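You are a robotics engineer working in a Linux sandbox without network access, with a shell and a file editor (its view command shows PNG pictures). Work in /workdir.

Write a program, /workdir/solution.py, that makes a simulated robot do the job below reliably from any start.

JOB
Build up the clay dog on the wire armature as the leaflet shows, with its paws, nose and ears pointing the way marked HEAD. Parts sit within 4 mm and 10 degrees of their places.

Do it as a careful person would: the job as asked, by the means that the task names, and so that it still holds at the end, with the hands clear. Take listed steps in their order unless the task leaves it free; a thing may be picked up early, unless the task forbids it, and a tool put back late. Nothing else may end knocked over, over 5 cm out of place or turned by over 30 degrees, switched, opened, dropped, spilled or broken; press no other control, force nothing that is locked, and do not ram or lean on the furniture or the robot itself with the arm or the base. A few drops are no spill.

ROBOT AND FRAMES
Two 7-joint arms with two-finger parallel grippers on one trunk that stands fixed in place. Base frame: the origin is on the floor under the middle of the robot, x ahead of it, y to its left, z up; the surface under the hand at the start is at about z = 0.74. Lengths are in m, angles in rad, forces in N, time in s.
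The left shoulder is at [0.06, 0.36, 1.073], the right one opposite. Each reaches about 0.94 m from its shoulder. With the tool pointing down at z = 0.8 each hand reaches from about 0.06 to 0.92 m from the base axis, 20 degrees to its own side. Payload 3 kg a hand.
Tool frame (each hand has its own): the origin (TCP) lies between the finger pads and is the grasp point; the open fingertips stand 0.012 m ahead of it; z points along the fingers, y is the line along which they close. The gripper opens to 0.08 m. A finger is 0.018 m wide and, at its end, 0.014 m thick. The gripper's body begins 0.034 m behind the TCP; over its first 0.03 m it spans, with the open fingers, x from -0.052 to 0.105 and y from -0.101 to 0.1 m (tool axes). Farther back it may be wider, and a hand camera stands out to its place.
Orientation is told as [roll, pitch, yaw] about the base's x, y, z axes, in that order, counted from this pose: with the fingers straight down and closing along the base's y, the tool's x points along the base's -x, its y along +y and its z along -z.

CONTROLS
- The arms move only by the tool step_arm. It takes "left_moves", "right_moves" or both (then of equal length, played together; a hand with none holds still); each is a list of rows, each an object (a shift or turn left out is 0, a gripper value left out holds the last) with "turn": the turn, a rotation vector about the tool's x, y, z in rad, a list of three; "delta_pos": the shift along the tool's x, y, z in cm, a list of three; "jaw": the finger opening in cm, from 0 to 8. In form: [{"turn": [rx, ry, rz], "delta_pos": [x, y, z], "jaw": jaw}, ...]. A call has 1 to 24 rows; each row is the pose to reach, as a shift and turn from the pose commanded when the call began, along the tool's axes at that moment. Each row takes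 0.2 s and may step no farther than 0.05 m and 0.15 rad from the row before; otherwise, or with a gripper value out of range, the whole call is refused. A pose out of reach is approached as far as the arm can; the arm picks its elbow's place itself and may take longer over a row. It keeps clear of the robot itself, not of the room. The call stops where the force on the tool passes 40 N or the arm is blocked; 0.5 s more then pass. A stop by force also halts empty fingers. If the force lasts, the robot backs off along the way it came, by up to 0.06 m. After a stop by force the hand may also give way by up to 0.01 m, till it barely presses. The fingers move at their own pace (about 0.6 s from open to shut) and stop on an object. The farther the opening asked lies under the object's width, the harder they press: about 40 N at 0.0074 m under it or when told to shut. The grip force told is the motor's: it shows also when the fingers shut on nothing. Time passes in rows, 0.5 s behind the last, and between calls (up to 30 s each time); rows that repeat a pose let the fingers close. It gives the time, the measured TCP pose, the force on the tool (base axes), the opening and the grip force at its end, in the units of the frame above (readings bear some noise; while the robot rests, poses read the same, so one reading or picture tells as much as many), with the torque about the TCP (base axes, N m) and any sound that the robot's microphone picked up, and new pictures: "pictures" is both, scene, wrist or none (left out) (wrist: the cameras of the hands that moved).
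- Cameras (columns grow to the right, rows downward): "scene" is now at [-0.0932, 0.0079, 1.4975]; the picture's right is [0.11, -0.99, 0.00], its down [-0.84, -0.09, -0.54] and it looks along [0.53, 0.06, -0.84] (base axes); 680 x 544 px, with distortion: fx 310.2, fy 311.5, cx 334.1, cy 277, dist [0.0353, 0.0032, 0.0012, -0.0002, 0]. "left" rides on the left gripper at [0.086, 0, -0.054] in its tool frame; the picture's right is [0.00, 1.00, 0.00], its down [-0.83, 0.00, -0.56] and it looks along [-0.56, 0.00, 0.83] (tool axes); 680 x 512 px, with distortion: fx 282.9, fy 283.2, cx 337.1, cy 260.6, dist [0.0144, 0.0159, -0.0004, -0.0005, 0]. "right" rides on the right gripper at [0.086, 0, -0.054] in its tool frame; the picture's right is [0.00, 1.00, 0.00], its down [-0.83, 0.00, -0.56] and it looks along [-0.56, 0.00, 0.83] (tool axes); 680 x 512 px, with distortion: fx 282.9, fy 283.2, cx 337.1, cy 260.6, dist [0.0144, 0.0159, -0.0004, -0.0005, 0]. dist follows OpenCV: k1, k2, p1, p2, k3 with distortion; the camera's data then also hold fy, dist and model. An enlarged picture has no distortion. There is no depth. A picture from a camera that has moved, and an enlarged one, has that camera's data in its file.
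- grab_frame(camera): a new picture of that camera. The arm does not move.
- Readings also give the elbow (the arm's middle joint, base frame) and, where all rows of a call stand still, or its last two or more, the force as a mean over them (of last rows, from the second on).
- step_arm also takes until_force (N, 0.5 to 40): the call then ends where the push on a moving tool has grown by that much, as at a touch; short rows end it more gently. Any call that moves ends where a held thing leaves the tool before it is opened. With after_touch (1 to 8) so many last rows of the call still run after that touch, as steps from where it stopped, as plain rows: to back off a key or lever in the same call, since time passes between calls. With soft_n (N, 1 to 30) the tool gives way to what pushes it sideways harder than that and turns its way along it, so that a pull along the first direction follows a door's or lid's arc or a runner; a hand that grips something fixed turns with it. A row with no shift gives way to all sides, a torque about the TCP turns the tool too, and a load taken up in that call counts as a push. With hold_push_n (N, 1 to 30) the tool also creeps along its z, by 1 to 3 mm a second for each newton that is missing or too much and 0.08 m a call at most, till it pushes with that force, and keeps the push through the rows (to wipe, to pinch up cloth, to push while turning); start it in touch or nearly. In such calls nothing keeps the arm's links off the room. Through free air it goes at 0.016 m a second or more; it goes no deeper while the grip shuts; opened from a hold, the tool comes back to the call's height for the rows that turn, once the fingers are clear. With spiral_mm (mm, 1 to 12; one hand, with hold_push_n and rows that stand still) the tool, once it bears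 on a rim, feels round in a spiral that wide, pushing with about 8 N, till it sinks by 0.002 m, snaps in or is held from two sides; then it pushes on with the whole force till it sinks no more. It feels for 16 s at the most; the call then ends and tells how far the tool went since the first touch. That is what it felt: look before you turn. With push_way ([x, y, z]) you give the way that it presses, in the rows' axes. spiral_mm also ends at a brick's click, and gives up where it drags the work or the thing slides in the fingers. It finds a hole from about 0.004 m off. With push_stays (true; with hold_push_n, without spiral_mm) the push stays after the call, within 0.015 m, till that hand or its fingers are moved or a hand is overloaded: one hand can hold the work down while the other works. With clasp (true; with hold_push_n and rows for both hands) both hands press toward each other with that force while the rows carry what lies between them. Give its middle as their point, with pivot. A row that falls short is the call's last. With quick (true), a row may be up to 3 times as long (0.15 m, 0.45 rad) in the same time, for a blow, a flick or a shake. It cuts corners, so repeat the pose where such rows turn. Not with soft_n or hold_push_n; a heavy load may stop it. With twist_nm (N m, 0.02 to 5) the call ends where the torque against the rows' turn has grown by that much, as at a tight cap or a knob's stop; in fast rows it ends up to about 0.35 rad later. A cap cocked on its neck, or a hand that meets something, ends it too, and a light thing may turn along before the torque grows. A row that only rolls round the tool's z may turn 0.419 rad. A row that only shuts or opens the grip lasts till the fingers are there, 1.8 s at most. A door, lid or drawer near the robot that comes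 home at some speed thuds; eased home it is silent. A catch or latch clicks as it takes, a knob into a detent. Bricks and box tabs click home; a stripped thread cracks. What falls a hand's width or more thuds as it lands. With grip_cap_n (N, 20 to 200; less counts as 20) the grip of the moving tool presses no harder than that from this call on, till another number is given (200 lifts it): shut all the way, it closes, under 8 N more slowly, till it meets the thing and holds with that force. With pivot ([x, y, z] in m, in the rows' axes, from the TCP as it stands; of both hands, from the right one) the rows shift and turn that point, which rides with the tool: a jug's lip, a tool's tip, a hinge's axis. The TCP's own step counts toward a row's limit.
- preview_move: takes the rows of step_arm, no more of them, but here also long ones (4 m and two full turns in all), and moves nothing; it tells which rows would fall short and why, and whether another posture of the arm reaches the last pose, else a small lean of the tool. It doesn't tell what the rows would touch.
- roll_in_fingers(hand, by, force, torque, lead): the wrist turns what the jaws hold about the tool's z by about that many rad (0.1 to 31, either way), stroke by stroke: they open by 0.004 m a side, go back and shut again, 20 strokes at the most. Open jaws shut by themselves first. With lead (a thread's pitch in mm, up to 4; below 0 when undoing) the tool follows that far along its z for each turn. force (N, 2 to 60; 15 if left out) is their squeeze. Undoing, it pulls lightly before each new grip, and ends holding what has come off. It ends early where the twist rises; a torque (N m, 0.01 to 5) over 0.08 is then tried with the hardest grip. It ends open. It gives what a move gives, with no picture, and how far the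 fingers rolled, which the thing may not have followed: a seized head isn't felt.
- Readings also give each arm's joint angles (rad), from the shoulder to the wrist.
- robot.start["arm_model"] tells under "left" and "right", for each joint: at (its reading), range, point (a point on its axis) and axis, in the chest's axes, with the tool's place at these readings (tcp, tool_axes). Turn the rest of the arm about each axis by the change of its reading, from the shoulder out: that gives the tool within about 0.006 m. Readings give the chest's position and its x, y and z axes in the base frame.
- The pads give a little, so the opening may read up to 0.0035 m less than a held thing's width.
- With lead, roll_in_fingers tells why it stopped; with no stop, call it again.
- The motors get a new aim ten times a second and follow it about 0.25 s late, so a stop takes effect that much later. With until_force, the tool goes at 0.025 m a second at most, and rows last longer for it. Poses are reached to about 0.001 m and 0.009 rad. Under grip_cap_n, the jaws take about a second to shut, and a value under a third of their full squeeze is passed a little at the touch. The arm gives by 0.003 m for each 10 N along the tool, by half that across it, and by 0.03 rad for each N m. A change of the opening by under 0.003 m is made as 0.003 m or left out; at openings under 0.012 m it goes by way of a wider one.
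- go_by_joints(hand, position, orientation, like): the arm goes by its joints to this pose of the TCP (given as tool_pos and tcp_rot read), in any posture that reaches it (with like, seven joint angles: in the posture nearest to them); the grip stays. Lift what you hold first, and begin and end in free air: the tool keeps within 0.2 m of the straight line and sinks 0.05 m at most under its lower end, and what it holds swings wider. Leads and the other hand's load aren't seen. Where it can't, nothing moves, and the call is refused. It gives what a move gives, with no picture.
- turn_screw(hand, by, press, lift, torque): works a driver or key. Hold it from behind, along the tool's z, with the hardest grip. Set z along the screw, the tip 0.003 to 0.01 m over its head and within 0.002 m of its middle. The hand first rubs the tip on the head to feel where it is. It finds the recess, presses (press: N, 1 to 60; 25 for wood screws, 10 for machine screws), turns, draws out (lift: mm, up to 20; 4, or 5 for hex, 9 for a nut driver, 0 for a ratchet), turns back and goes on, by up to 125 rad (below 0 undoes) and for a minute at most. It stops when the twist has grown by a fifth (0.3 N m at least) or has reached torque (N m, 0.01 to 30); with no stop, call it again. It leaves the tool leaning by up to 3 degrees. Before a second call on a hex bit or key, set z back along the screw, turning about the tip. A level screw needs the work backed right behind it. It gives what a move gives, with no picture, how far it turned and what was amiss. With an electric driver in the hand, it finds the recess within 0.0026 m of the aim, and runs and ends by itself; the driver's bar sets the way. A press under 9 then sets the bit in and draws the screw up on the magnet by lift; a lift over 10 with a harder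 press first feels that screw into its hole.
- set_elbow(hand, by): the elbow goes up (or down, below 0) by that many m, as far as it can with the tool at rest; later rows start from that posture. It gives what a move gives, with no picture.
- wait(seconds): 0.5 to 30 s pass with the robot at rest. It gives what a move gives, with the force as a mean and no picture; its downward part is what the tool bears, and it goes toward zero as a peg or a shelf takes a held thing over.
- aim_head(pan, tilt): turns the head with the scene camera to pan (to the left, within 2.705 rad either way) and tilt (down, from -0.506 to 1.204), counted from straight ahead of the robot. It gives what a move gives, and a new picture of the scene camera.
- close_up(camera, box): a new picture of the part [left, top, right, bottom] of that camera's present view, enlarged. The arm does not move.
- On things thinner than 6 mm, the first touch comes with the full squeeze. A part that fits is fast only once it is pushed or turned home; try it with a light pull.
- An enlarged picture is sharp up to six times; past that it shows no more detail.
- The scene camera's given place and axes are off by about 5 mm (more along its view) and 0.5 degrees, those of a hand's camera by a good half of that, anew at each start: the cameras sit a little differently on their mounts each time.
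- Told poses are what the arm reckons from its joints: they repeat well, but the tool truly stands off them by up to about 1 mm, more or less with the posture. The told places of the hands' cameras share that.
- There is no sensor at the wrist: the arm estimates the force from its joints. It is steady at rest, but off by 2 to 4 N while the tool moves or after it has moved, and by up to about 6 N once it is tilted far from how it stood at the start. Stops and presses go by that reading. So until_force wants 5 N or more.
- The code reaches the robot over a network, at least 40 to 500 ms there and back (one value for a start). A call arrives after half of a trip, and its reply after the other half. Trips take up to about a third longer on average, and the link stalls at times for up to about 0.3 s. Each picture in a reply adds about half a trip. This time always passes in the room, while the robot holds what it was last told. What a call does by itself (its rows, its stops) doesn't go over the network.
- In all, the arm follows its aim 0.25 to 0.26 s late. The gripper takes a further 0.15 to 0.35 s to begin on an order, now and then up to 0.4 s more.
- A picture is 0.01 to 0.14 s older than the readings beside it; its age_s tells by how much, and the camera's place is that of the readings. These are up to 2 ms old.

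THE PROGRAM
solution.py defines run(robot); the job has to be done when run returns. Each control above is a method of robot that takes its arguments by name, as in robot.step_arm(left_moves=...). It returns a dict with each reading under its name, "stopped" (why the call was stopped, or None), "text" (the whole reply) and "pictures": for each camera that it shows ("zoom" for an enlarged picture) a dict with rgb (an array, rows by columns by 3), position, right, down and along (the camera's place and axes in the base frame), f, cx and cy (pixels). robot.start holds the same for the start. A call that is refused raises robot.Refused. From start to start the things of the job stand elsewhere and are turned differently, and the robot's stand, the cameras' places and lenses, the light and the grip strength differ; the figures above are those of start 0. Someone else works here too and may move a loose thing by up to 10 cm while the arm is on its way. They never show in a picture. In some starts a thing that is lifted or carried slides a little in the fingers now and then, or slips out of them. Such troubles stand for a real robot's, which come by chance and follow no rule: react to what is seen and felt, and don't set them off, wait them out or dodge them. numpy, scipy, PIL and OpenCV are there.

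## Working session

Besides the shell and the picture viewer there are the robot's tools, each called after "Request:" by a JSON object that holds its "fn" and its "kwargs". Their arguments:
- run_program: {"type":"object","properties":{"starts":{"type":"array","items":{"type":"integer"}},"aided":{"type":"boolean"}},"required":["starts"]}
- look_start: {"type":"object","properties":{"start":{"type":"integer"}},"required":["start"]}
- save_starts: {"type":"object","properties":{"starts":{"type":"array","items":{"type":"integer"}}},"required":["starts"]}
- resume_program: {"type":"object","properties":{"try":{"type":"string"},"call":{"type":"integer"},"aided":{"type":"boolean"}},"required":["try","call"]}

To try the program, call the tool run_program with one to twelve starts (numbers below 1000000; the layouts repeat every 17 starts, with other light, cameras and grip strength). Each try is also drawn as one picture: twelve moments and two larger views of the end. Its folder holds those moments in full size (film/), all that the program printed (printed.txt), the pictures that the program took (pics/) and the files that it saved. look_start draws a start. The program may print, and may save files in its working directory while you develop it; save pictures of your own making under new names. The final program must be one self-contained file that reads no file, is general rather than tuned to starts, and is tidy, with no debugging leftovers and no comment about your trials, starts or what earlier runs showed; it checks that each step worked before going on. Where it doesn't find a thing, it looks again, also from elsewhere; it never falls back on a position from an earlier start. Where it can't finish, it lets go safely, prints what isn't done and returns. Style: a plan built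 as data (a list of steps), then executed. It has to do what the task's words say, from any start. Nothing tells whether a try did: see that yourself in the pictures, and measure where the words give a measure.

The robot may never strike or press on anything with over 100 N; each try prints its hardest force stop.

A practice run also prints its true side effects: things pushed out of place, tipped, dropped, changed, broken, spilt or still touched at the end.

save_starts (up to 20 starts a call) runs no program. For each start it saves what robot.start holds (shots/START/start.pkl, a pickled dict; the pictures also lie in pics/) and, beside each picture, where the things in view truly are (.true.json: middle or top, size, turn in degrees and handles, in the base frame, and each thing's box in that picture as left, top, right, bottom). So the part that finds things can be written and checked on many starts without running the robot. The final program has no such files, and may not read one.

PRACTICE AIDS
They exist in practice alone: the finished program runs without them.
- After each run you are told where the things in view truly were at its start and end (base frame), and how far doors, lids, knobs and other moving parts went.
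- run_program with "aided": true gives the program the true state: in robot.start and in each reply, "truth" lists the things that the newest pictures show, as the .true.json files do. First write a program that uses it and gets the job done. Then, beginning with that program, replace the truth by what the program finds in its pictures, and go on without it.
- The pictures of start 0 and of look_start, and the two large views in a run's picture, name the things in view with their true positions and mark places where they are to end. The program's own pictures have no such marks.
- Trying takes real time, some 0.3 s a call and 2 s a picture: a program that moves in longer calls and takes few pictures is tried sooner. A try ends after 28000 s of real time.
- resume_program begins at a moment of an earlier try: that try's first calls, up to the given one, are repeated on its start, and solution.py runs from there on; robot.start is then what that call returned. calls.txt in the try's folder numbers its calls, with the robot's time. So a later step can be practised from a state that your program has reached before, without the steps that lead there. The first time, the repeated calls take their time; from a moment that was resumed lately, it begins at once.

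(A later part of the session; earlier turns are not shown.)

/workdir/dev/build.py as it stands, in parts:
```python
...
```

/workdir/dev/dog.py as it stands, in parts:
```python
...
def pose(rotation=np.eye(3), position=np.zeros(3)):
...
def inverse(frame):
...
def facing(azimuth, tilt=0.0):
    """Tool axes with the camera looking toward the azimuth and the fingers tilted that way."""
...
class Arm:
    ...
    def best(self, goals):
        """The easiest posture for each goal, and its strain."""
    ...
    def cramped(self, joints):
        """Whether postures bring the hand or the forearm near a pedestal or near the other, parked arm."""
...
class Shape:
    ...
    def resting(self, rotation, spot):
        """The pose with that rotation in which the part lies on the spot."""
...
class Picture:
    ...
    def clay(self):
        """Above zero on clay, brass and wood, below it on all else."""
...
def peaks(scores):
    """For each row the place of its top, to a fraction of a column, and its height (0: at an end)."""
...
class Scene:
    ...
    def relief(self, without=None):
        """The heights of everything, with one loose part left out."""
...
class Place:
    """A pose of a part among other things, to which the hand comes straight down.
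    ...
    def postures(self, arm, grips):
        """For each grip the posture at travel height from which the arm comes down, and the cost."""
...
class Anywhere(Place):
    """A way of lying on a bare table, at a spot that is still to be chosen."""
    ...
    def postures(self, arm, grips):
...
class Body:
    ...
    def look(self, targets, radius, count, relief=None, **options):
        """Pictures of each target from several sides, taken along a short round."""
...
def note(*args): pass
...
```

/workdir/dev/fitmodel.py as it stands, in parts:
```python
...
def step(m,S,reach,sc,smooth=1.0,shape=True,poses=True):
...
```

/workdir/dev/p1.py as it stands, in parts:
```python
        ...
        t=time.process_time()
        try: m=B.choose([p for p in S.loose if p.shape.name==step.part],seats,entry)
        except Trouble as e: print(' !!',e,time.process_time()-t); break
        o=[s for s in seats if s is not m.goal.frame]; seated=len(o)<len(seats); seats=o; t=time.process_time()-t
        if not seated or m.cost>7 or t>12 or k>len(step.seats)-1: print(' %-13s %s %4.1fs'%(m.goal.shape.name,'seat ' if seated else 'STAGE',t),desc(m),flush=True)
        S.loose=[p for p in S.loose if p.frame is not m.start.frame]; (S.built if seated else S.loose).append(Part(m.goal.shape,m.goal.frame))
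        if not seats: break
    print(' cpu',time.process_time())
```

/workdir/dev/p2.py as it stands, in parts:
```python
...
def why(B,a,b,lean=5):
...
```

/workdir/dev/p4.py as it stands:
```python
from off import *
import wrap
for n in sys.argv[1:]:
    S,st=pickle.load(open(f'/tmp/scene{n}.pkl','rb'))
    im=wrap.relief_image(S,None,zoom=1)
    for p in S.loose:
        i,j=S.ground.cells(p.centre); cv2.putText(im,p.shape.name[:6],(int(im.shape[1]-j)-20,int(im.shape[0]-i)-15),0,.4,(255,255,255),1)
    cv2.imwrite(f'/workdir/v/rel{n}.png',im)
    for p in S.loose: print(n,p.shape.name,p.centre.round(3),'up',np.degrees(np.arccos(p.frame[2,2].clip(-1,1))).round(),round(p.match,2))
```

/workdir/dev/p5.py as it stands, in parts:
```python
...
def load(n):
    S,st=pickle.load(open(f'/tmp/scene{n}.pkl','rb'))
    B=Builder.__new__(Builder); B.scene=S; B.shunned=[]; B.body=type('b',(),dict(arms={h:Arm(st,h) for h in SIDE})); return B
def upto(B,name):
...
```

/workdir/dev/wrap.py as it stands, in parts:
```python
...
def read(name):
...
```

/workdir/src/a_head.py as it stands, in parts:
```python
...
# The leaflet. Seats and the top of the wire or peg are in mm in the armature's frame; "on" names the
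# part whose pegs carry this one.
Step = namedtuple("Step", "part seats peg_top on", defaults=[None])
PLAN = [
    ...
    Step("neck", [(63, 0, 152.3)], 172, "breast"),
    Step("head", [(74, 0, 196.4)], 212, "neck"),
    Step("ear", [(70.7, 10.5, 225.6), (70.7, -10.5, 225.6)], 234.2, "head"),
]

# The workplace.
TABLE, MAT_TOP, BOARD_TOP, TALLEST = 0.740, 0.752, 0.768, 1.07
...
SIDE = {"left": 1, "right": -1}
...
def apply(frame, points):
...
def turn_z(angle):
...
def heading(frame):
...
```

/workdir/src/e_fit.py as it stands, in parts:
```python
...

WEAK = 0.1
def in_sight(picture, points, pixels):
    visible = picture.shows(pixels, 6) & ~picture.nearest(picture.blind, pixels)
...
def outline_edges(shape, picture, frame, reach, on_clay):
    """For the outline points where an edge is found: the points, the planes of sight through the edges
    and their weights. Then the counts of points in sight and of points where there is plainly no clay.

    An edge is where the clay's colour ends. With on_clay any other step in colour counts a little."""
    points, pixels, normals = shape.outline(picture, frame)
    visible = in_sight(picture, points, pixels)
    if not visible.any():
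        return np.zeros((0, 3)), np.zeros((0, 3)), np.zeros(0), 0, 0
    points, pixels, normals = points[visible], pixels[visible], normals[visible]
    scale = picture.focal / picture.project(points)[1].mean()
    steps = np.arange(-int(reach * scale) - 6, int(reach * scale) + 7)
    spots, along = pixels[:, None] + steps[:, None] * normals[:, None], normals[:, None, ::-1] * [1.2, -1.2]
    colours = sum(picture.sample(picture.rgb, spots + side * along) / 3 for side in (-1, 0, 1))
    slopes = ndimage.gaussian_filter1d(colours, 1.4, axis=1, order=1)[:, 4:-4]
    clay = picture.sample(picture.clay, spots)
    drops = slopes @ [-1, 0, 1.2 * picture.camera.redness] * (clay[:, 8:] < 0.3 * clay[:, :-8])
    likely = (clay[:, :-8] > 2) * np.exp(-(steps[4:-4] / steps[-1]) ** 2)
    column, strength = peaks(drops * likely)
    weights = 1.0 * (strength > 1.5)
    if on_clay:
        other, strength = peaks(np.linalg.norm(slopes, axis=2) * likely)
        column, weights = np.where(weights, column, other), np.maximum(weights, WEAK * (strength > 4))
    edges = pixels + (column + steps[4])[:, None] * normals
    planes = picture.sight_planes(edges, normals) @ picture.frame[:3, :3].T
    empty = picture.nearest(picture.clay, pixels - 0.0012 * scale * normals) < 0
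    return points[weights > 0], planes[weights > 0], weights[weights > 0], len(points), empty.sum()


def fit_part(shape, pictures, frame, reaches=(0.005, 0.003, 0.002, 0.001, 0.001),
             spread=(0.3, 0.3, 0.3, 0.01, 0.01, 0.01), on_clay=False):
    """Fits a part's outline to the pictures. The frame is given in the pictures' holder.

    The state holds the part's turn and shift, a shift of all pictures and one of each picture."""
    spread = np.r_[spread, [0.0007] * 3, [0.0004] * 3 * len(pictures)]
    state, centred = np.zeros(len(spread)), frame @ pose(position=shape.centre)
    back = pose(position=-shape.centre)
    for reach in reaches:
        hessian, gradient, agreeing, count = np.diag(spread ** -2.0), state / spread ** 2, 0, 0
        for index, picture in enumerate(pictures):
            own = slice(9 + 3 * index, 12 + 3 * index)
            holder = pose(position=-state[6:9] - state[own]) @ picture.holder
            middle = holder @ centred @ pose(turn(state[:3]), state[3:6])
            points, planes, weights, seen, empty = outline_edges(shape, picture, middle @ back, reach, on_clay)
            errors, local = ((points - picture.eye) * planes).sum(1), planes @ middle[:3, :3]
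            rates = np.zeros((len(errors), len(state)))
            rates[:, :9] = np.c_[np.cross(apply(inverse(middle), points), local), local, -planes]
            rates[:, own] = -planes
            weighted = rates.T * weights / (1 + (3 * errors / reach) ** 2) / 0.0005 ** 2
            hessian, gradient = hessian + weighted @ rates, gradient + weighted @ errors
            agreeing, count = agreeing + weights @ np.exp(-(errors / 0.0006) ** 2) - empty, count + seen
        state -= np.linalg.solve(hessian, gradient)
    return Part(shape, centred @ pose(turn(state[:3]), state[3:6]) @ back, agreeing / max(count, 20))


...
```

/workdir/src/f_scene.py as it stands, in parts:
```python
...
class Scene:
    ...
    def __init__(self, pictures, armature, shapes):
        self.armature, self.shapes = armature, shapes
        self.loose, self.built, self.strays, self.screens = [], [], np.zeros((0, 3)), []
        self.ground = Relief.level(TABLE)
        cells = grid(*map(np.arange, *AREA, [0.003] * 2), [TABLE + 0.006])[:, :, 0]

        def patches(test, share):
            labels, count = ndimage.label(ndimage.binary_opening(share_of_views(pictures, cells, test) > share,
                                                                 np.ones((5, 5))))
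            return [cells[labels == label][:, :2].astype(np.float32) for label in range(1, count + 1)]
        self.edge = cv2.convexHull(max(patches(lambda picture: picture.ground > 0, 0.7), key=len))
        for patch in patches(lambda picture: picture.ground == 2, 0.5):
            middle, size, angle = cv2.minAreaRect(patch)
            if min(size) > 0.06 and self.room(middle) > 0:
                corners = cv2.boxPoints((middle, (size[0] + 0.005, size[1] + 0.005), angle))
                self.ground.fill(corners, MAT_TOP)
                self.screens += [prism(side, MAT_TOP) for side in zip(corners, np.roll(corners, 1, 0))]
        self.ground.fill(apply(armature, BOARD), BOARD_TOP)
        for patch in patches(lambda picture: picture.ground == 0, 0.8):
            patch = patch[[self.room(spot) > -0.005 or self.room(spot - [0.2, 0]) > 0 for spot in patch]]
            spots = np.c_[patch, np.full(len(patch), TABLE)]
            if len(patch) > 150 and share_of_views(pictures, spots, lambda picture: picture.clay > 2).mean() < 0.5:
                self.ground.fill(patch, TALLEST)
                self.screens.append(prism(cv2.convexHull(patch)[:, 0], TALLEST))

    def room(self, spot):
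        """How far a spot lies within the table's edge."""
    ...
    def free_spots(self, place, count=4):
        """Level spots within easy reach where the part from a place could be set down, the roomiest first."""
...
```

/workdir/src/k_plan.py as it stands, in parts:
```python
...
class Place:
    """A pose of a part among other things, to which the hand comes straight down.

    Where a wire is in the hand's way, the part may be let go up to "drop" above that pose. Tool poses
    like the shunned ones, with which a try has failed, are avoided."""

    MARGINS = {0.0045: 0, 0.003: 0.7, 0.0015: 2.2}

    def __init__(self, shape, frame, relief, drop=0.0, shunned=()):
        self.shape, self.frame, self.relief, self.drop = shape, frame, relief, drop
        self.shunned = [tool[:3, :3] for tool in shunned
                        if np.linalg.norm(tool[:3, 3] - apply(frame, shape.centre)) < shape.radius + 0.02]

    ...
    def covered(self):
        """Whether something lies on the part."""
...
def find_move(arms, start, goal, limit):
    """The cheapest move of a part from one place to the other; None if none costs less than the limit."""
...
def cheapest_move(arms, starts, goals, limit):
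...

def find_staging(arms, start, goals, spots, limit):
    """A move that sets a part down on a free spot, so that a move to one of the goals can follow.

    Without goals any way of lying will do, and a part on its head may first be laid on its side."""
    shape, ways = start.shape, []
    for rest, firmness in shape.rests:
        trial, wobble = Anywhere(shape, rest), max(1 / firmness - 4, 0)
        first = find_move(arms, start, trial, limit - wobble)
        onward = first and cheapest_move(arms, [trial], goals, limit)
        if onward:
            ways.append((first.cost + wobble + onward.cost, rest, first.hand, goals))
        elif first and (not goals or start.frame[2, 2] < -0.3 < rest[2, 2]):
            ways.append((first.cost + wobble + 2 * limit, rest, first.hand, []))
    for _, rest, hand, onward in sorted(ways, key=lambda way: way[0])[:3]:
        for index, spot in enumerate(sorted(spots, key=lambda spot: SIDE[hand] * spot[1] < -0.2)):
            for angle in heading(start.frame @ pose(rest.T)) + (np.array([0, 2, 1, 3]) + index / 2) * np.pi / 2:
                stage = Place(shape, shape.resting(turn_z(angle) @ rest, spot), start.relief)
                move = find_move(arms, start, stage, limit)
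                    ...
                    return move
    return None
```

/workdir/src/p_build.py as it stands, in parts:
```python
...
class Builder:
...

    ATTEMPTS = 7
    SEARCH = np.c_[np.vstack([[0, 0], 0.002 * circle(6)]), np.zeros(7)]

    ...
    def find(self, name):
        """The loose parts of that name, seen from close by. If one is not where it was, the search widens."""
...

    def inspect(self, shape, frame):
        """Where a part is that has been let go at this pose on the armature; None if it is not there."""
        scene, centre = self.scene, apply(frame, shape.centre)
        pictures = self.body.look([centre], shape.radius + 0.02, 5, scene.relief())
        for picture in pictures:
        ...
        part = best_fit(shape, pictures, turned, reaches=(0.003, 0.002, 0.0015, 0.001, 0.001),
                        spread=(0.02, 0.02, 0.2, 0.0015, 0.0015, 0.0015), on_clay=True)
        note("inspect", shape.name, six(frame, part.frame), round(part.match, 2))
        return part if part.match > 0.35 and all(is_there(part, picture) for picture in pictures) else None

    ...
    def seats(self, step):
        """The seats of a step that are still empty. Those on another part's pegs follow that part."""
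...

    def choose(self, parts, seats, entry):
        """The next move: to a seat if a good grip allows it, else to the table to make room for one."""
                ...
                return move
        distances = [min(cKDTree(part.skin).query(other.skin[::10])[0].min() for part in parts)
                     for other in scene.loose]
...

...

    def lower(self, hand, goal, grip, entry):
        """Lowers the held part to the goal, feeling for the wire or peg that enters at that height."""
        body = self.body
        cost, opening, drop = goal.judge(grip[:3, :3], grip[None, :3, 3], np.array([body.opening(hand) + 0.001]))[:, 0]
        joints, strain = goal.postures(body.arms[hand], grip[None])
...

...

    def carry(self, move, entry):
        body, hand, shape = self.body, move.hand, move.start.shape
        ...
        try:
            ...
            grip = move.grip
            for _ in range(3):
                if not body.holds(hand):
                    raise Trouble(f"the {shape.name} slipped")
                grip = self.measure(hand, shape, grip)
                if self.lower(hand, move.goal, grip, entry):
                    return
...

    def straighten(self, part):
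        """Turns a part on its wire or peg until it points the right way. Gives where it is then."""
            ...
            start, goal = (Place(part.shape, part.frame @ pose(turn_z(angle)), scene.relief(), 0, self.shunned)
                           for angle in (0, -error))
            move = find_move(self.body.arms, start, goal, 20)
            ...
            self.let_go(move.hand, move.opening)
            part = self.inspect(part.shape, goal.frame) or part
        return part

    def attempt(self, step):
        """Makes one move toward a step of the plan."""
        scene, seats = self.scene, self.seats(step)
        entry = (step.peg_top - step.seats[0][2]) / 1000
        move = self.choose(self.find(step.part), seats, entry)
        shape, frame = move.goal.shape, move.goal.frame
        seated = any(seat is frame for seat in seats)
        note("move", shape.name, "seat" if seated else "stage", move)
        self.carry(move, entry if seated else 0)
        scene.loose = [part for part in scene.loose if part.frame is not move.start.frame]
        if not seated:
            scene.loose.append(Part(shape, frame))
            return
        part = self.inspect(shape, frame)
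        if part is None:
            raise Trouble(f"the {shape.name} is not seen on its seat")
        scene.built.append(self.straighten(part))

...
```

```bash
cd /workdir; python3 - <<'E'
f='src/e_fit.py'; s=open(f).read()
s=s.replace('''    """For the outline points where an edge is found: the points, the planes of sight through the edges
    and their weights. Then the counts of points in sight and of points where there is plainly no clay.

    An edge is where the clay's colour ends. With on_clay any other step in colour counts a little."""''','''    """The outline points for which an edge is found, the planes of sight through those edges, and
    the counts of points in sight and of points where there is plainly no clay.

    An edge is where the clay's colour ends or, with on_clay, any step in colour."""''')
s=s.replace('return np.zeros((0, 3)), np.zeros((0, 3)), np.zeros(0), 0, 0','return np.zeros((0, 3)), np.zeros((0, 3)), 0, 0')
s=s.replace('''    likely = (clay[:, :-8] > 2) * np.exp(-(steps[4:-4] / steps[-1]) ** 2)
    column, strength = peaks(drops * likely)
    weights = 1.0 * (strength > 1.5)
    if on_clay:
        other, strength = peaks(np.linalg.norm(slopes, axis=2) * likely)
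        column, weights = np.where(weights, column, other), np.maximum(weights, WEAK * (strength > 4))
''','''    if on_clay:
        drops = np.maximum(drops, 0.4 * np.linalg.norm(slopes, axis=2))
    column, strength = peaks(drops * (clay[:, :-8] > 2) * np.exp(-(steps[4:-4] / steps[-1]) ** 2))
''')
s=s.replace('return points[weights > 0], planes[weights > 0], weights[weights > 0], len(points), empty.sum()','return points[strength > 1.5], planes[strength > 1.5], len(points), empty.sum()')
s=s.replace('points, planes, weights, seen, empty = outline_edges','points, planes, seen, empty = outline_edges')
s=s.replace('weighted = rates.T * weights / (1 + (3','weighted = rates.T / (1 + (3')
s=s.replace('WEAK = 0.1\n','')
s=s.replace('agreeing + weights @ np.exp(-(errors / 0.0006) ** 2) - empty','agreeing + np.exp(-(errors / 0.0006) ** 2).sum() - empty')
open(f,'w').write(s)
E
cd dev; python3 build.py; cat > p6.py <<'E'
from p5 import *
B=load(110); step=upto(B,'ear'); S=B.scene
p=S.loose[1]; a=Place(p.shape,p.frame,S.relief(p))
why(B,a,Anywhere(p.shape,np.eye(3)),5)
np.set_printoptions(precision=2)
for h,arm in B.body.arms.items():
  for t in (0,15,30,45):
    for az in range(0,360,45):
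        T=pose(facing(np.radians(az),np.radians(t if az<90 or az>270 else -t)),p.centre)[None]; q,s=arm.best(T)
        if s[0]<8: print(h,t,az,q[0],s,arm.cramped(q),a.postures(arm,inverse(a.frame)@T)[1])
E
python3 p6.py | cut -c1-220
```

```text
1747 lines; longest 161
axes, grips, free pick, free seat, both [  768. 39883.     3.  9169.     3.     3.]
8.1 - w9 | (0.280 0.211) up  1 tilt-29 roll -0 az-174 c0.0 drop0 | (0.561 -0.000) up  0 tilt-30 roll +0 az -90 c0.0 drop0 C7.3  [1.4 t1 c0 inf] [3.4 t0 c0 0.0] [0.7 t1 c0 inf] [inf t0 c0 0.0]
10.4 - w14 | (0.280 0.211) up  1 tilt+60 roll +1 az -17 c2.2 drop0 | (0.561 -0.000) up  0 tilt+60 roll +0 az  68 c0.0 drop0 C5.2  [0.2 t1 c0 inf] [1.5 t0 c0 0.0] [1.1 t1 c0 inf] [inf t0 c0 0.0]
10.7 - w9 | (0.280 0.211) up  1 tilt-30 roll+14 az 171 c0.0 drop0 | (0.561 -0.000) up  0 tilt-30 roll+15 az-105 c0.0 drop0 C7.2  [2.0 t1 c0 inf] [6.2 t0 c0 0.0] [0.6 t1 c0 inf] [1.3 t0 c0 0.0]
left 15 45 [ 0.29  0.28  0.16  2.84 -1.76  0.3  -3.29] [6.2] [False] [inf]
left 15 90 [0.68 0.29 0.03 2.8  2.13 0.22 0.16] [7.41] [False] [inf]
left 15 225 [ 0.23  0.28  0.22  2.84 -1.76  0.31 -0.16] [5.34] [False] [inf]
left 15 270 [ 0.45  0.26  0.04  2.87 -1.07  0.28 -0.02] [4.07] [False] [inf]
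left 30 45 [ 0.54  0.27  0.14  2.85 -1.63  0.56 -3.2 ] [4.78] [False] [inf]
left 30 90 [0.4  0.26 0.09 2.86 2.06 0.49 0.01] [6.01] [False] [inf]
left 30 225 [ 0.54  0.27  0.15  2.85 -1.63  0.56 -0.06] [4.26] [False] [inf]
left 30 270 [ 0.68  0.29  0.01  2.79 -0.81  0.57 -0.09] [1.75] [False] [inf]
left 45 45 [ 0.73  0.34  0.17  2.81 -1.48  0.84 -3.13] [3.94] [False] [inf]
left 45 90 [ 0.17  0.32  0.1   2.88  1.9   0.77 -0.09] [5.48] [False] [inf]
left 45 225 [ 0.74  0.34  0.16  2.81 -1.47  0.84  0.01] [3.46] [False] [inf]
left 45 270 [ 0.81  0.39  0.02  2.66 -0.69  0.86 -0.08] [0.85] [False] [inf]
right 0 0 [ 1.14  0.72  0.06  1.93 -0.08  0.5   1.26] [0.96] [False] [inf]
right 0 45 [ 1.12  0.72  0.08  1.93 -0.12  0.5   0.5 ] [0.69] [False] [inf]
right 0 90 [ 1.09  0.72  0.11  1.93 -0.14  0.5  -0.27] [0.55] [False] [inf]
right 0 135 [ 1.07  0.72  0.13  1.93 -0.17  0.5  -1.04] [0.53] [False] [inf]
right 0 180 [ 1.05  0.72  0.15  1.93 -0.2   0.5  -1.8 ] [0.62] [False] [inf]
right 0 225 [ 1.03  0.73  0.17  1.93 -0.23  0.51 -2.57] [0.84] [False] [inf]
right 0 270 [ 0.91  0.75  0.29  1.92 -0.39  0.53 -3.25] [1.27] [False] [inf]
right 0 315 [ 1.26  0.72 -0.05  1.93  0.08  0.5   1.94] [3.32] [False] [inf]
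right 15 0 [ 1.4   0.72 -0.18  1.98 -0.35  0.4   1.59] [1.67] [False] [inf]
right 15 45 [ 1.36  0.7  -0.16  2.08 -0.13  0.13  0.6 ] [3.85] [False] [inf]
right 15 90 [ 1.15  0.8   0.09  1.71 -0.2   0.89 -0.21] [0.55] [False] [inf]
right 15 135 [ 1.24  0.76  0.    1.82 -0.36  0.72 -0.82] [0.68] [False] [inf]
right 15 180 [ 1.26  0.71 -0.04  1.96 -0.53  0.44 -1.43] [1.03] [False] [inf]
right 15 225 [ 1.24  0.7  -0.06  2.07 -0.42  0.15 -2.32] [3.6] [False] [inf]
right 15 270 [ 0.83  0.74  0.3   2.06 -0.48  0.15 -3.21] [3.87] [False] [inf]
right 30 0 [ 1.65  0.77 -0.4   1.97 -0.64  0.4   1.96] [4.69] [False] [inf]
right 30 90 [ 1.21  0.95  0.06  1.41 -0.21  1.29 -0.21] [0.67] [ True] [inf]
right 30 135 [ 1.37  0.83 -0.07  1.68 -0.49  0.97 -0.69] [0.89] [ True] [inf]
right 30 180 [ 1.29  0.72 -0.03  1.93 -1.02  0.57 -0.97] [1.66] [False] [inf]
right 30 225 [ 0.78  0.76  0.38  1.97 -1.83  0.37 -1.2 ] [4.21] [False] [inf]
right 45 0 [-0.81 -1.25  2.19  1.99  0.37  0.36  1.44] [6.29] [ True] [inf]
right 45 90 [ 1.28  1.2  -0.    0.97 -0.21  1.72 -0.24] [0.94] [ True] [inf]
right 45 135 [ 1.48  0.95 -0.13  1.5  -0.56  1.24 -0.64] [1.12] [ True] [inf]
right 45 180 [ 1.31  0.76  0.04  1.9  -1.33  0.81 -0.69] [2.34] [ True] [inf]
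right 45 270 [1.15 0.71 0.06 1.96 2.41 0.35 0.4 ] [6.97] [False] [inf]
```

```bash
cd /workdir/dev; python3 p4.py 110 >/dev/null; cat v6.py
```

```text
from off import *
SH={n:Shape(n) for n in MODELS}
def report(S,truth):
    used=set(); line=[]; worst=[0,0]
    for t in truth:
        F=true_pose(t); n=t['name'][5:]; c=apply(F,SH[n].centre); p=min(S.loose,key=lambda p:np.linalg.norm(p.centre-c)); d=np.linalg.norm(p.centre-c)*1e3
        if d>25: line.append(f'MISSING {n} {c}'); continue
        used.add(id(p)); a=np.degrees(np.linalg.norm(turn_vector(F[:3,:3].T@p.frame[:3,:3])))
        if t['tilt']>1: a=abs(np.degrees(np.arccos(p.frame[2,2]))-t['tilt']); d=0
        if p.shape.name!=n or a>6 or d>2.5 or p.match<.6: line.append(f'{n} as {p.shape.name} {d:.1f}mm {a:.0f}deg m{p.match:.2f} tilt{t["tilt"]}')
        else: worst=np.maximum(worst,[d,a])
    print('  worst ok',worst,line,'extra',[(p.shape.name,p.centre,round(p.match,2)) for p in S.loose if id(p) not in used],'strays',len(S.strays))
if __name__=='__main__':
  T=[]
  for n in [int(a) for a in sys.argv[1:]] or STARTS:
    st,cams,P=survey_pics(n); A=find_armature(P); t=time.process_time()
    S=Scene(P,A,SH); t1=time.process_time(); S.survey(P,AREA[0]+.03,AREA[1]-.03); print(n,len(S.loose),'%.1f %.1f'%(t1-t,time.process_time()-t1))
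    report(S,st['truth']); pickle.dump((S,{k:v for k,v in st.items() if k!='pictures'}),open(f'/tmp/scene{n}.pkl','wb'))
    H=S.relief().widened(.0015).heights
    im=cv2.applyColorMap((np.sqrt((H-.739)/.36)*255).astype(np.uint8),cv2.COLORMAP_TURBO)
    cv2.polylines(im,[((S.edge[:,0]-AREA[0])*1000)[:,::-1].astype(np.int32)],True,(255,255,255),2)
    im[S.ground.cells(S.strays)]=255
    T.append(cv2.resize(im[::-1,::-1][:720],None,fx=.75,fy=.75,interpolation=cv2.INTER_AREA))
  T+=[T[0]*0]*(len(T)%2); cv2.imwrite('/workdir/v/a.png',np.vstack([np.hstack(T[i:i+2]) for i in range(0,len(T),2)]))
```

View /workdir/v/rel110.png

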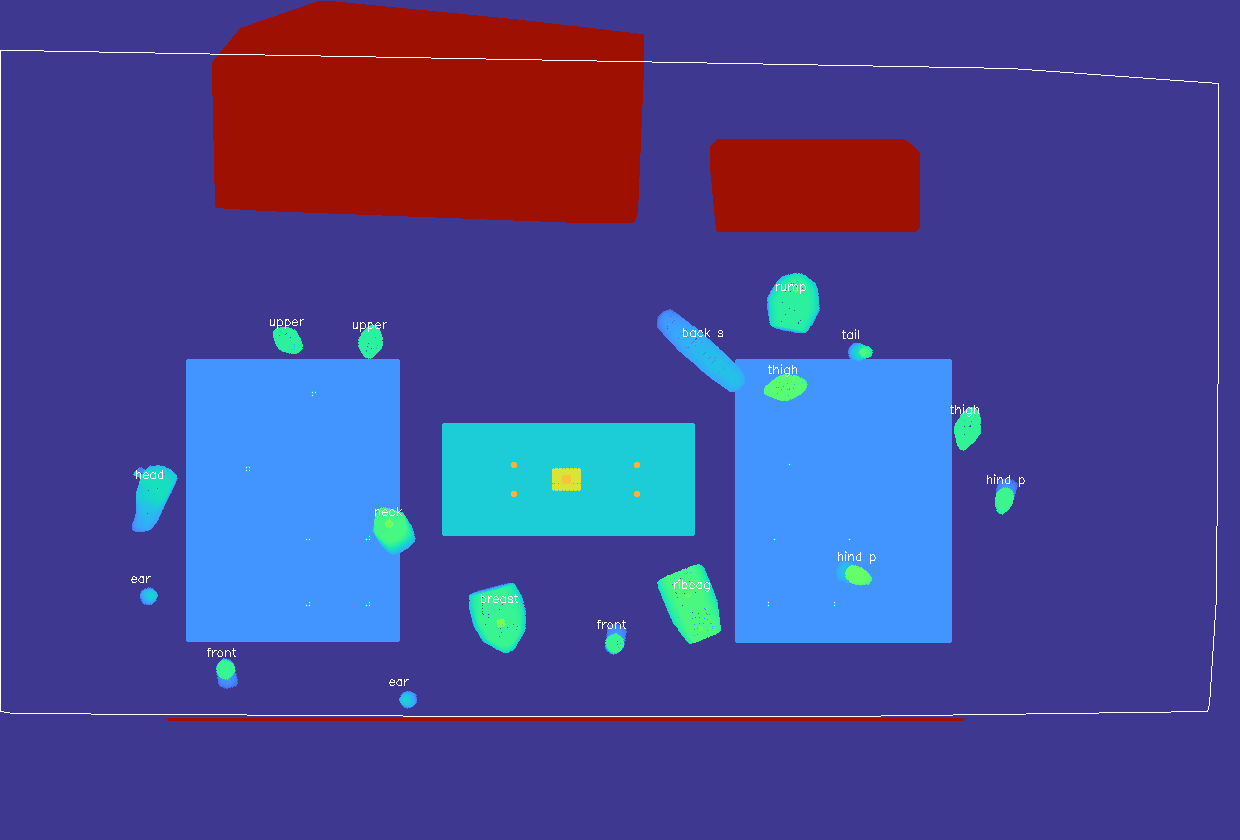

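```bash
cd /workdir; python3 - <<'E'
def sub(f,a,b):
    s=open(f).read(); assert s.count(a)==1,(f,a,s.count(a)); open(f,'w').write(s.replace(a,b))
sub('src/f_scene.py',"patch = patch[[self.room(spot) > -0.005 or self.room(spot - [0.2, 0]) > 0 for spot in patch]]","patch = patch[[max(self.room(spot), self.room(spot - [0.2, 0])) > 0.012 for spot in patch]]")
s=open('src/k_plan.py').read(); i=s.index('def find_staging')
open('src/k_plan.py','w').write(s[:i]+'''def find_staging(arms, start, goals, spots, limit, depth=1):
    """A move that sets a part down on a free spot, such that one of the goals can be reached after it
    is set down at most "depth" times. Without goals any way of lying will do."""
    shape = start.shape
    trials = {Anywhere(shape, rest): max(1 / firmness - 4, 0) for rest, firmness in shape.rests}
    firsts = {trial: find_move(arms, start, trial, limit - wobble) for trial, wobble in trials.items()}
    for remaining in range(depth, 0, -1):
        onward = {trial: cheapest_move(arms, [trial], goals, limit) for trial, wobble in trials.items()
                  if firsts[trial] or remaining > 1 and not wobble}
        ways = {trial: firsts[trial].cost + trials[trial] + (move.cost if move else 0)
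                for trial, move in onward.items() if firsts[trial] and (move or not goals)}
        for trial in sorted(ways, key=ways.get)[:3]:
            rest, side = trial.frame[:3, :3], SIDE[firsts[trial].hand]
            for index, spot in enumerate(sorted(spots, key=lambda spot: side * spot[1] < -0.2)):
                for angle in heading(start.frame @ pose(rest.T)) + (np.array([0, 2, 1, 3]) + index / 2) * np.pi / 2:
                    stage = Place(shape, shape.resting(turn_z(angle) @ rest, spot), start.relief)
                    move = find_move(arms, start, stage, limit)
                    if move and (not goals or cheapest_move(arms, [stage], goals, limit)):
                        return move
        goals = [trial for trial, move in onward.items() if move]
        trials = {trial: wobble for trial, wobble in trials.items() if trial not in goals}
        if not goals:
            break
    return None
''')
sub('src/a_head.py','''# part whose pegs carry this one.
Step = namedtuple("Step", "part seats peg_top on", defaults=[None])''','''# part whose pegs carry this one. A part that "spins" may be put on any way round and turned afterwards.
Step = namedtuple("Step", "part seats peg_top on spins", defaults=[None, False])''')
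sub('src/a_head.py','212, "neck"),','212, "neck", spins=True),')
sub('src/a_head.py','234.2, "head"),','234.2, "head", spins=True),')
sub('src/a_head.py','''# The workplace.''','''# Moves are sought with ever more leeway: the highest cost, the height above its seat from which a part
# may slide down by itself, and how often it may be set down on the table first.
LEEWAYS = [(9, 0.02, 1), (14, 0.02, 3), (24, 0.06, 3)]

# The workplace.''')
s=open('src/p_build.py').read()
i=s.index('    def choose('); j=s.index('        distances = [min(cKDTree')
s=s[:i]+'''    def choose(self, step, parts):
        """The next move: to a seat if a good grip allows it, else to the table to make room for one.

        Of a pair, one that does not stand upright goes first, while both seats are still free."""
        scene, arms, shape = self.scene, self.body.arms, self.shapes[step.part]
        starts = [Place(shape, part.frame, scene.relief(part), 0, self.shunned) for part in parts]
        starts = [start for start in starts if not start.covered()]
        lying = [start for start in starts if start.frame[2, 2] < 0.7]
        relief, entry = scene.relief(), step.peg_top / 1000 - step.seats[0][2] / 1000
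        for group, (limit, drop, depth) in product(filter(None, [lying, starts]), LEEWAYS):
            goals, turned = ([Place(shape, seat @ pose(turn_z(angle)), relief, min(drop, entry / 3), self.shunned, entry)
                              for angle in np.radians(angles) for seat in self.seats(step)]
                             for angles in ([0], [40, -40, 80, -80, 120, -120, 160, -160] * step.spins))
            move = cheapest_move(arms, group, goals, limit)
            for start in group:
                move = move or find_staging(arms, start, goals, scene.free_spots(start), limit, depth)
            for goal in turned:
                move = move or cheapest_move(arms, group, [goal], limit)
            if move:
                return move
'''+s[j:]
open('src/p_build.py','w').write(s)
sub('src/k_plan.py','''    Where a wire is in the hand's way, the part may be let go up to "drop" above that pose. Tool poses
    like the shunned ones, with which a try has failed, are avoided."""''','''    At a seat, the wire or peg enters when the part is still "entry" above that pose, and where a wire is
    in the hand's way the part may be let go up to "drop" above it. Tool poses like the shunned ones,
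    with which an attempt has failed, are avoided."""''')
sub('src/k_plan.py','''drop=0.0, shunned=()):
        self.shape, self.frame, self.relief, self.drop = shape, frame, relief, drop''','''drop=0.0, shunned=(), entry=0.0):
        self.shape, self.frame, self.relief, self.drop, self.entry = shape, frame, relief, drop, entry''')
f='src/p_build.py'
sub(f,'''    def lower(self, hand, goal, grip, entry):
        """Lowers the held part to the goal, feeling for the wire or peg that enters at that height."""
        body = self.body
''','''    def lower(self, hand, goal, grip):
        """Lowers the held part to the goal, feeling for the wire or peg if there is one."""
        body, entry = self.body, goal.entry
''')
sub(f,'def carry(self, move, entry):','def carry(self, move):')
sub(f,'self.lower(hand, move.goal, grip, entry)','self.lower(hand, move.goal, grip)')
sub(f,'''        scene, seats = self.scene, self.seats(step)
        entry = (step.peg_top - step.seats[0][2]) / 1000
        move = self.choose(self.find(step.part), seats, entry)
        shape, frame = move.goal.shape, move.goal.frame
        seated = any(seat is frame for seat in seats)
        note("move", shape.name, "seat" if seated else "stage", move)
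        self.carry(move, entry if seated else 0)
''','''        scene, move = self.scene, self.choose(step, self.find(step.part))
        shape, frame = move.goal.shape, move.goal.frame
        note("move", shape.name, "seat" if move.goal.entry else "stage", move)
        self.carry(move)
''')
sub(f,"        if not seated:\n","        if not move.goal.entry:\n")
sub(f,"part = self.inspect(shape, frame)","part = self.inspect(step, frame)")
sub(f,"self.straighten(part))","self.straighten(step, part))")
sub(f,"def straighten(self, part):","def straighten(self, step, part):")
sub(f,"self.inspect(part.shape, goal.frame) or part","self.inspect(step, goal.frame) or part")
sub(f,'''        for _ in range(3):
            error = heading''','''        for _ in range(7):
            error = heading''')
sub(f,"for angle in (0, -error))","for angle in (0, np.clip(-error, -1, 1)))")
sub(f,'''    def inspect(self, shape, frame):''','''    def inspect(self, step, frame):''')
sub(f,'''        scene, centre = self.scene, apply(frame, shape.centre)
        pictures = self.body.look([centre], shape.radius + 0.02, 5, scene.relief())''','''        scene, shape = self.scene, self.shapes[step.part]
        centre = apply(frame, shape.centre)
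        pictures = self.body.look([centre], shape.radius + 0.02, 6, scene.relief(), elevations=(24, 33, 42, 55, 75))''')
sub(f,"on_clay=True)","on_clay=not step.on)")
sub(f,"part.match > 0.35 and","part.match > 0.25 and")
sub(f,"ATTEMPTS = 7","ATTEMPTS = 12")
sub('dev/p1.py',"B.choose([p for p in S.loose if p.shape.name==step.part],seats,entry)","B.choose(step,[p for p in S.loose if p.shape.name==step.part])")
sub('dev/p1.py',"o=[s for s in seats if s is not m.goal.frame]; seated=len(o)<len(seats); seats=o;","seated=m.goal.entry>0;")
sub('dev/p1.py',"if not seats: break","if not B.seats(step): break")
E
cd dev; python3 build.py; export OMP_NUM_THREADS=1 OPENBLAS_NUM_THREADS=1; (python3 v6.py 107 110 113 > /tmp/v6a.txt 2>&1; timeout 1500 python3 p1.py 107 110 113 > /tmp/p1a.txt 2>&1 ) & (python3 v6.py 105 102 112 116 > /tmp/v6b.txt 2>&1; timeout 1500 python3 p1.py 105 102  > /tmp/p1b.txt 2>&1 ) ; wait; cat /tmp/v6?.txt /tmp/p1?.txt | cut -c1-200
```

```text
1761 lines; longest 161
107 17 0.8 8.4
  worst ok [1.35 2.57] [] extra [('ear', array([0.46, 0.18, 0.75]), np.float64(0.87))] strays 68
110 17 0.8 8.4
  worst ok [2.16 3.4 ] [] extra [('ear', array([0.28, 0.21, 0.75]), np.float64(0.9))] strays 55
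113 17 0.8 10.6
  worst ok [2.43 2.73] ['thigh as thigh 0.0mm 1deg m0.54 tilt86', 'ear as ear 1.1mm 8deg m0.93 tilt0'] extra [('ear', array([0.78, 0.37, 0.75]), np.float64(0.88))] strays 38
105 17 0.7 8.4
  worst ok [1.41 3.33] [] extra [('ear', array([0.38, 0.22, 0.75]), np.float64(0.82))] strays 76
102 17 0.8 8.4
  worst ok [2.24 2.34] ['ear as ear 1.2mm 16deg m0.78 tilt0'] extra [('ear', array([0.38, 0.35, 0.75]), np.float64(0.85))] strays 47
112 17 0.8 8.4
  worst ok [1.84 3.64] [] extra [('ear', array([0.5 , 0.38, 0.76]), np.float64(0.88))] strays 63
116 17 0.8 8.1
  worst ok [2.05 4.27] [] extra [('ear', array([0.4 , 0.42, 0.76]), np.float64(0.92))] strays 53
107
Traceback (most recent call last):
  File "/workdir/dev/p1.py", line 16, in <module>
    try: m=B.choose(step,[p for p in S.loose if p.shape.name==step.part])
           ~~~~~~~~^^^^^^^^^^^^^^^^^^^^^^^^^^^^^^^^^^^^^^^^^^^^^^^^^^^^^^
  File "/workdir/dev/dog.py", line 1574, in choose
    scene, arms, shape = self.scene, self.body.arms, self.shapes[step.part]
                                                     ^^^^^^^^^^^
AttributeError: 'Builder' object has no attribute 'shapes'
105
Traceback (most recent call last):
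  File "/workdir/dev/p1.py", line 16, in <module>
    try: m=B.choose(step,[p for p in S.loose if p.shape.name==step.part])
           ~~~~~~~~^^^^^^^^^^^^^^^^^^^^^^^^^^^^^^^^^^^^^^^^^^^^^^^^^^^^^^
  File "/workdir/dev/dog.py", line 1574, in choose
    scene, arms, shape = self.scene, self.body.arms, self.shapes[step.part]
                                                     ^^^^^^^^^^^
AttributeError: 'Builder' object has no attribute 'shapes'
```

```bash
cd /workdir/dev; sed -i 's/B.scene=S; /B.scene=S; B.shapes=S.shapes; /' p1.py p5.py; export OMP_NUM_THREADS=1 OPENBLAS_NUM_THREADS=1; (timeout 570 python3 p1.py 107 110 113 > /tmp/p1a.txt 2>&1 ) & ( timeout 570 python3 p1.py 105 102  > /tmp/p1b.txt 2>&1 ) ; wait; cat /tmp/p1?.txt | cut -c1-200
```

```text
107
 front paw     STAGE  7.8s 7.0 l w17 | (0.69 0.17) up  0 tilt-15 roll-15 az -21 c0.0 drop0 | (0.58 -0.18) up  0 tilt-15 roll-15 az -21 c0.0 drop0
 front paw     seat   1.7s 4.5 r w17 | (0.58 -0.18) up  0 tilt+45 roll +0 az  24 c0.0 drop0 | (0.54 0.16) up  0 tilt+45 roll +0 az 165 c0.0 drop0
 hind paw      STAGE  7.7s 2.2 l w25 | (0.39 -0.26) up 91 tilt +1 roll +2 az-173 c0.0 drop0 | (0.56 -0.18) up 90 tilt +0 roll +1 az   7 c0.0 drop0
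 hind paw      seat   1.7s 4.2 r w25 | (0.37 -0.08) up  0 tilt+45 roll +0 az  33 c0.0 drop0 | (0.56 0.03) up  0 tilt+45 roll +0 az  -8 c0.0 drop0
 !! no grip was found on the thigh 10.016581357
 cpu 57.211948915
110
 head          STAGE 11.7s 4.4 l w30 | (0.49 0.45) up 95 tilt -1 roll -3 az 167 c0.0 drop0 | (0.36 -0.01) up 95 tilt -4 roll -3 az-103 c0.0 drop0
 head          seat   0.3s 8.8 r w70 | (0.36 -0.01) up 95 tilt+50 roll -4 az 155 c0.0 drop0 | (0.50 0.12) up  0 tilt-45 roll +0 az   7 c0.0 drop0
 cpu 109.930700809
113
 hind paw      seat   2.7s 7.4 r w16 | (0.49 -0.26) up  0 tilt+30 roll +0 az  81 c0.0 drop0 | (0.66 -0.02) up  0 tilt+30 roll +0 az -75 c2.5 drop10
 thigh         STAGE  8.5s 7.4 r w51 | (0.64 -0.33) up 87 tilt-26 roll-11 az 178 c2.2 drop0 | (0.52 0.17) up 80 tilt+15 roll -3 az  93 c0.0 drop0
 thigh         seat   0.9s 7.1 r w38 | (0.52 0.17) up 80 tilt+50 roll -3 az-170 c0.0 drop0 | (0.66 -0.02) up  0 tilt-30 roll-15 az 165 c0.0 drop0
 thigh         seat   1.6s 5.0 l w29 | (0.54 0.02) up  0 tilt+15 roll -0 az-133 c0.0 drop0 | (0.63 -0.02) up  0 tilt+15 roll +0 az 135 c0.0 drop0
 cpu 158.764943295
105
 hind paw      STAGE  9.3s 1.7 r w25 | (0.44 -0.17) up  0 tilt+15 roll +0 az  65 c0.0 drop0 | (0.40 0.08) up  0 tilt+15 roll +0 az  65 c0.0 drop0
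 hind paw      seat   2.6s 8.1 r w16 | (0.40 0.08) up  0 tilt+30 roll +0 az 170 c0.0 drop0 | (0.56 -0.12) up  0 tilt+30 roll +0 az -75 c2.5 drop10
 ear           STAGE  8.0s 5.4 r w15 | (0.39 0.23) up101 tilt -4 roll -6 az-154 c0.0 drop0 | (0.40 -0.23) up 98 tilt -7 roll +7 az 116 c0.0 drop0
 ear           seat   1.5s 8.1 r w15 | (0.40 -0.23) up 98 tilt+53 roll -0 az 117 c0.0 drop0 | (0.54 0.02) up  0 tilt-45 roll +0 az  10 c0.3 drop1
 ear           seat   1.1s 1.8 r w16 | (0.56 0.21) up  1 tilt +1 roll +0 az-152 c0.0 drop0 | (0.56 0.02) up  0 tilt +0 roll +0 az  37 c0.0 drop0
 cpu 63.376152256
102
 hind paw      STAGE 15.0s 2.7 r w15 | (0.29 -0.27) up  0 tilt+30 roll +0 az  42 c0.0 drop0 | (0.36 0.41) up  0 tilt+30 roll +0 az-138 c0.0 drop0
 hind paw      seat   1.8s 5.1 l w25 | (0.36 0.41) up  0 tilt+45 roll +0 az -41 c0.0 drop0 | (0.49 -0.07) up  0 tilt+45 roll +0 az-180 c0.0 drop0
 ribcage       STAGE  7.2s 7.1 l w60 | (0.39 -0.14) up 66 tilt+47 roll +5 az 176 c0.0 drop0 | (0.33 0.09) up 85 tilt-28 roll -5 az 177 c0.0 drop0
 ribcage       seat   0.4s 7.8 l w46 | (0.33 0.09) up 85 tilt+55 roll +1 az  57 c0.0 drop0 | (0.50 0.00) up  0 tilt-30 roll +0 az -90 c1.7 drop7
 ear           STAGE  7.9s 7.2 l w15 | (0.39 0.35) up100 tilt-19 roll -9 az 179 c0.0 drop0 | (0.38 -0.29) up 98 tilt-22 roll +7 az -91 c0.0 drop0
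 ear           seat   1.5s 8.1 r w15 | (0.38 -0.29) up 98 tilt+53 roll -0 az -90 c0.0 drop0 | (0.49 0.07) up  0 tilt-45 roll +0 az  10 c0.3 drop1
 ear           seat   1.2s 4.5 l w13 | (0.53 0.38) up  3 tilt-12 roll -1 az-113 c0.0 drop0 | (0.51 0.07) up  0 tilt-15 roll +0 az -22 c0.0 drop0
 cpu 138.438570466
```

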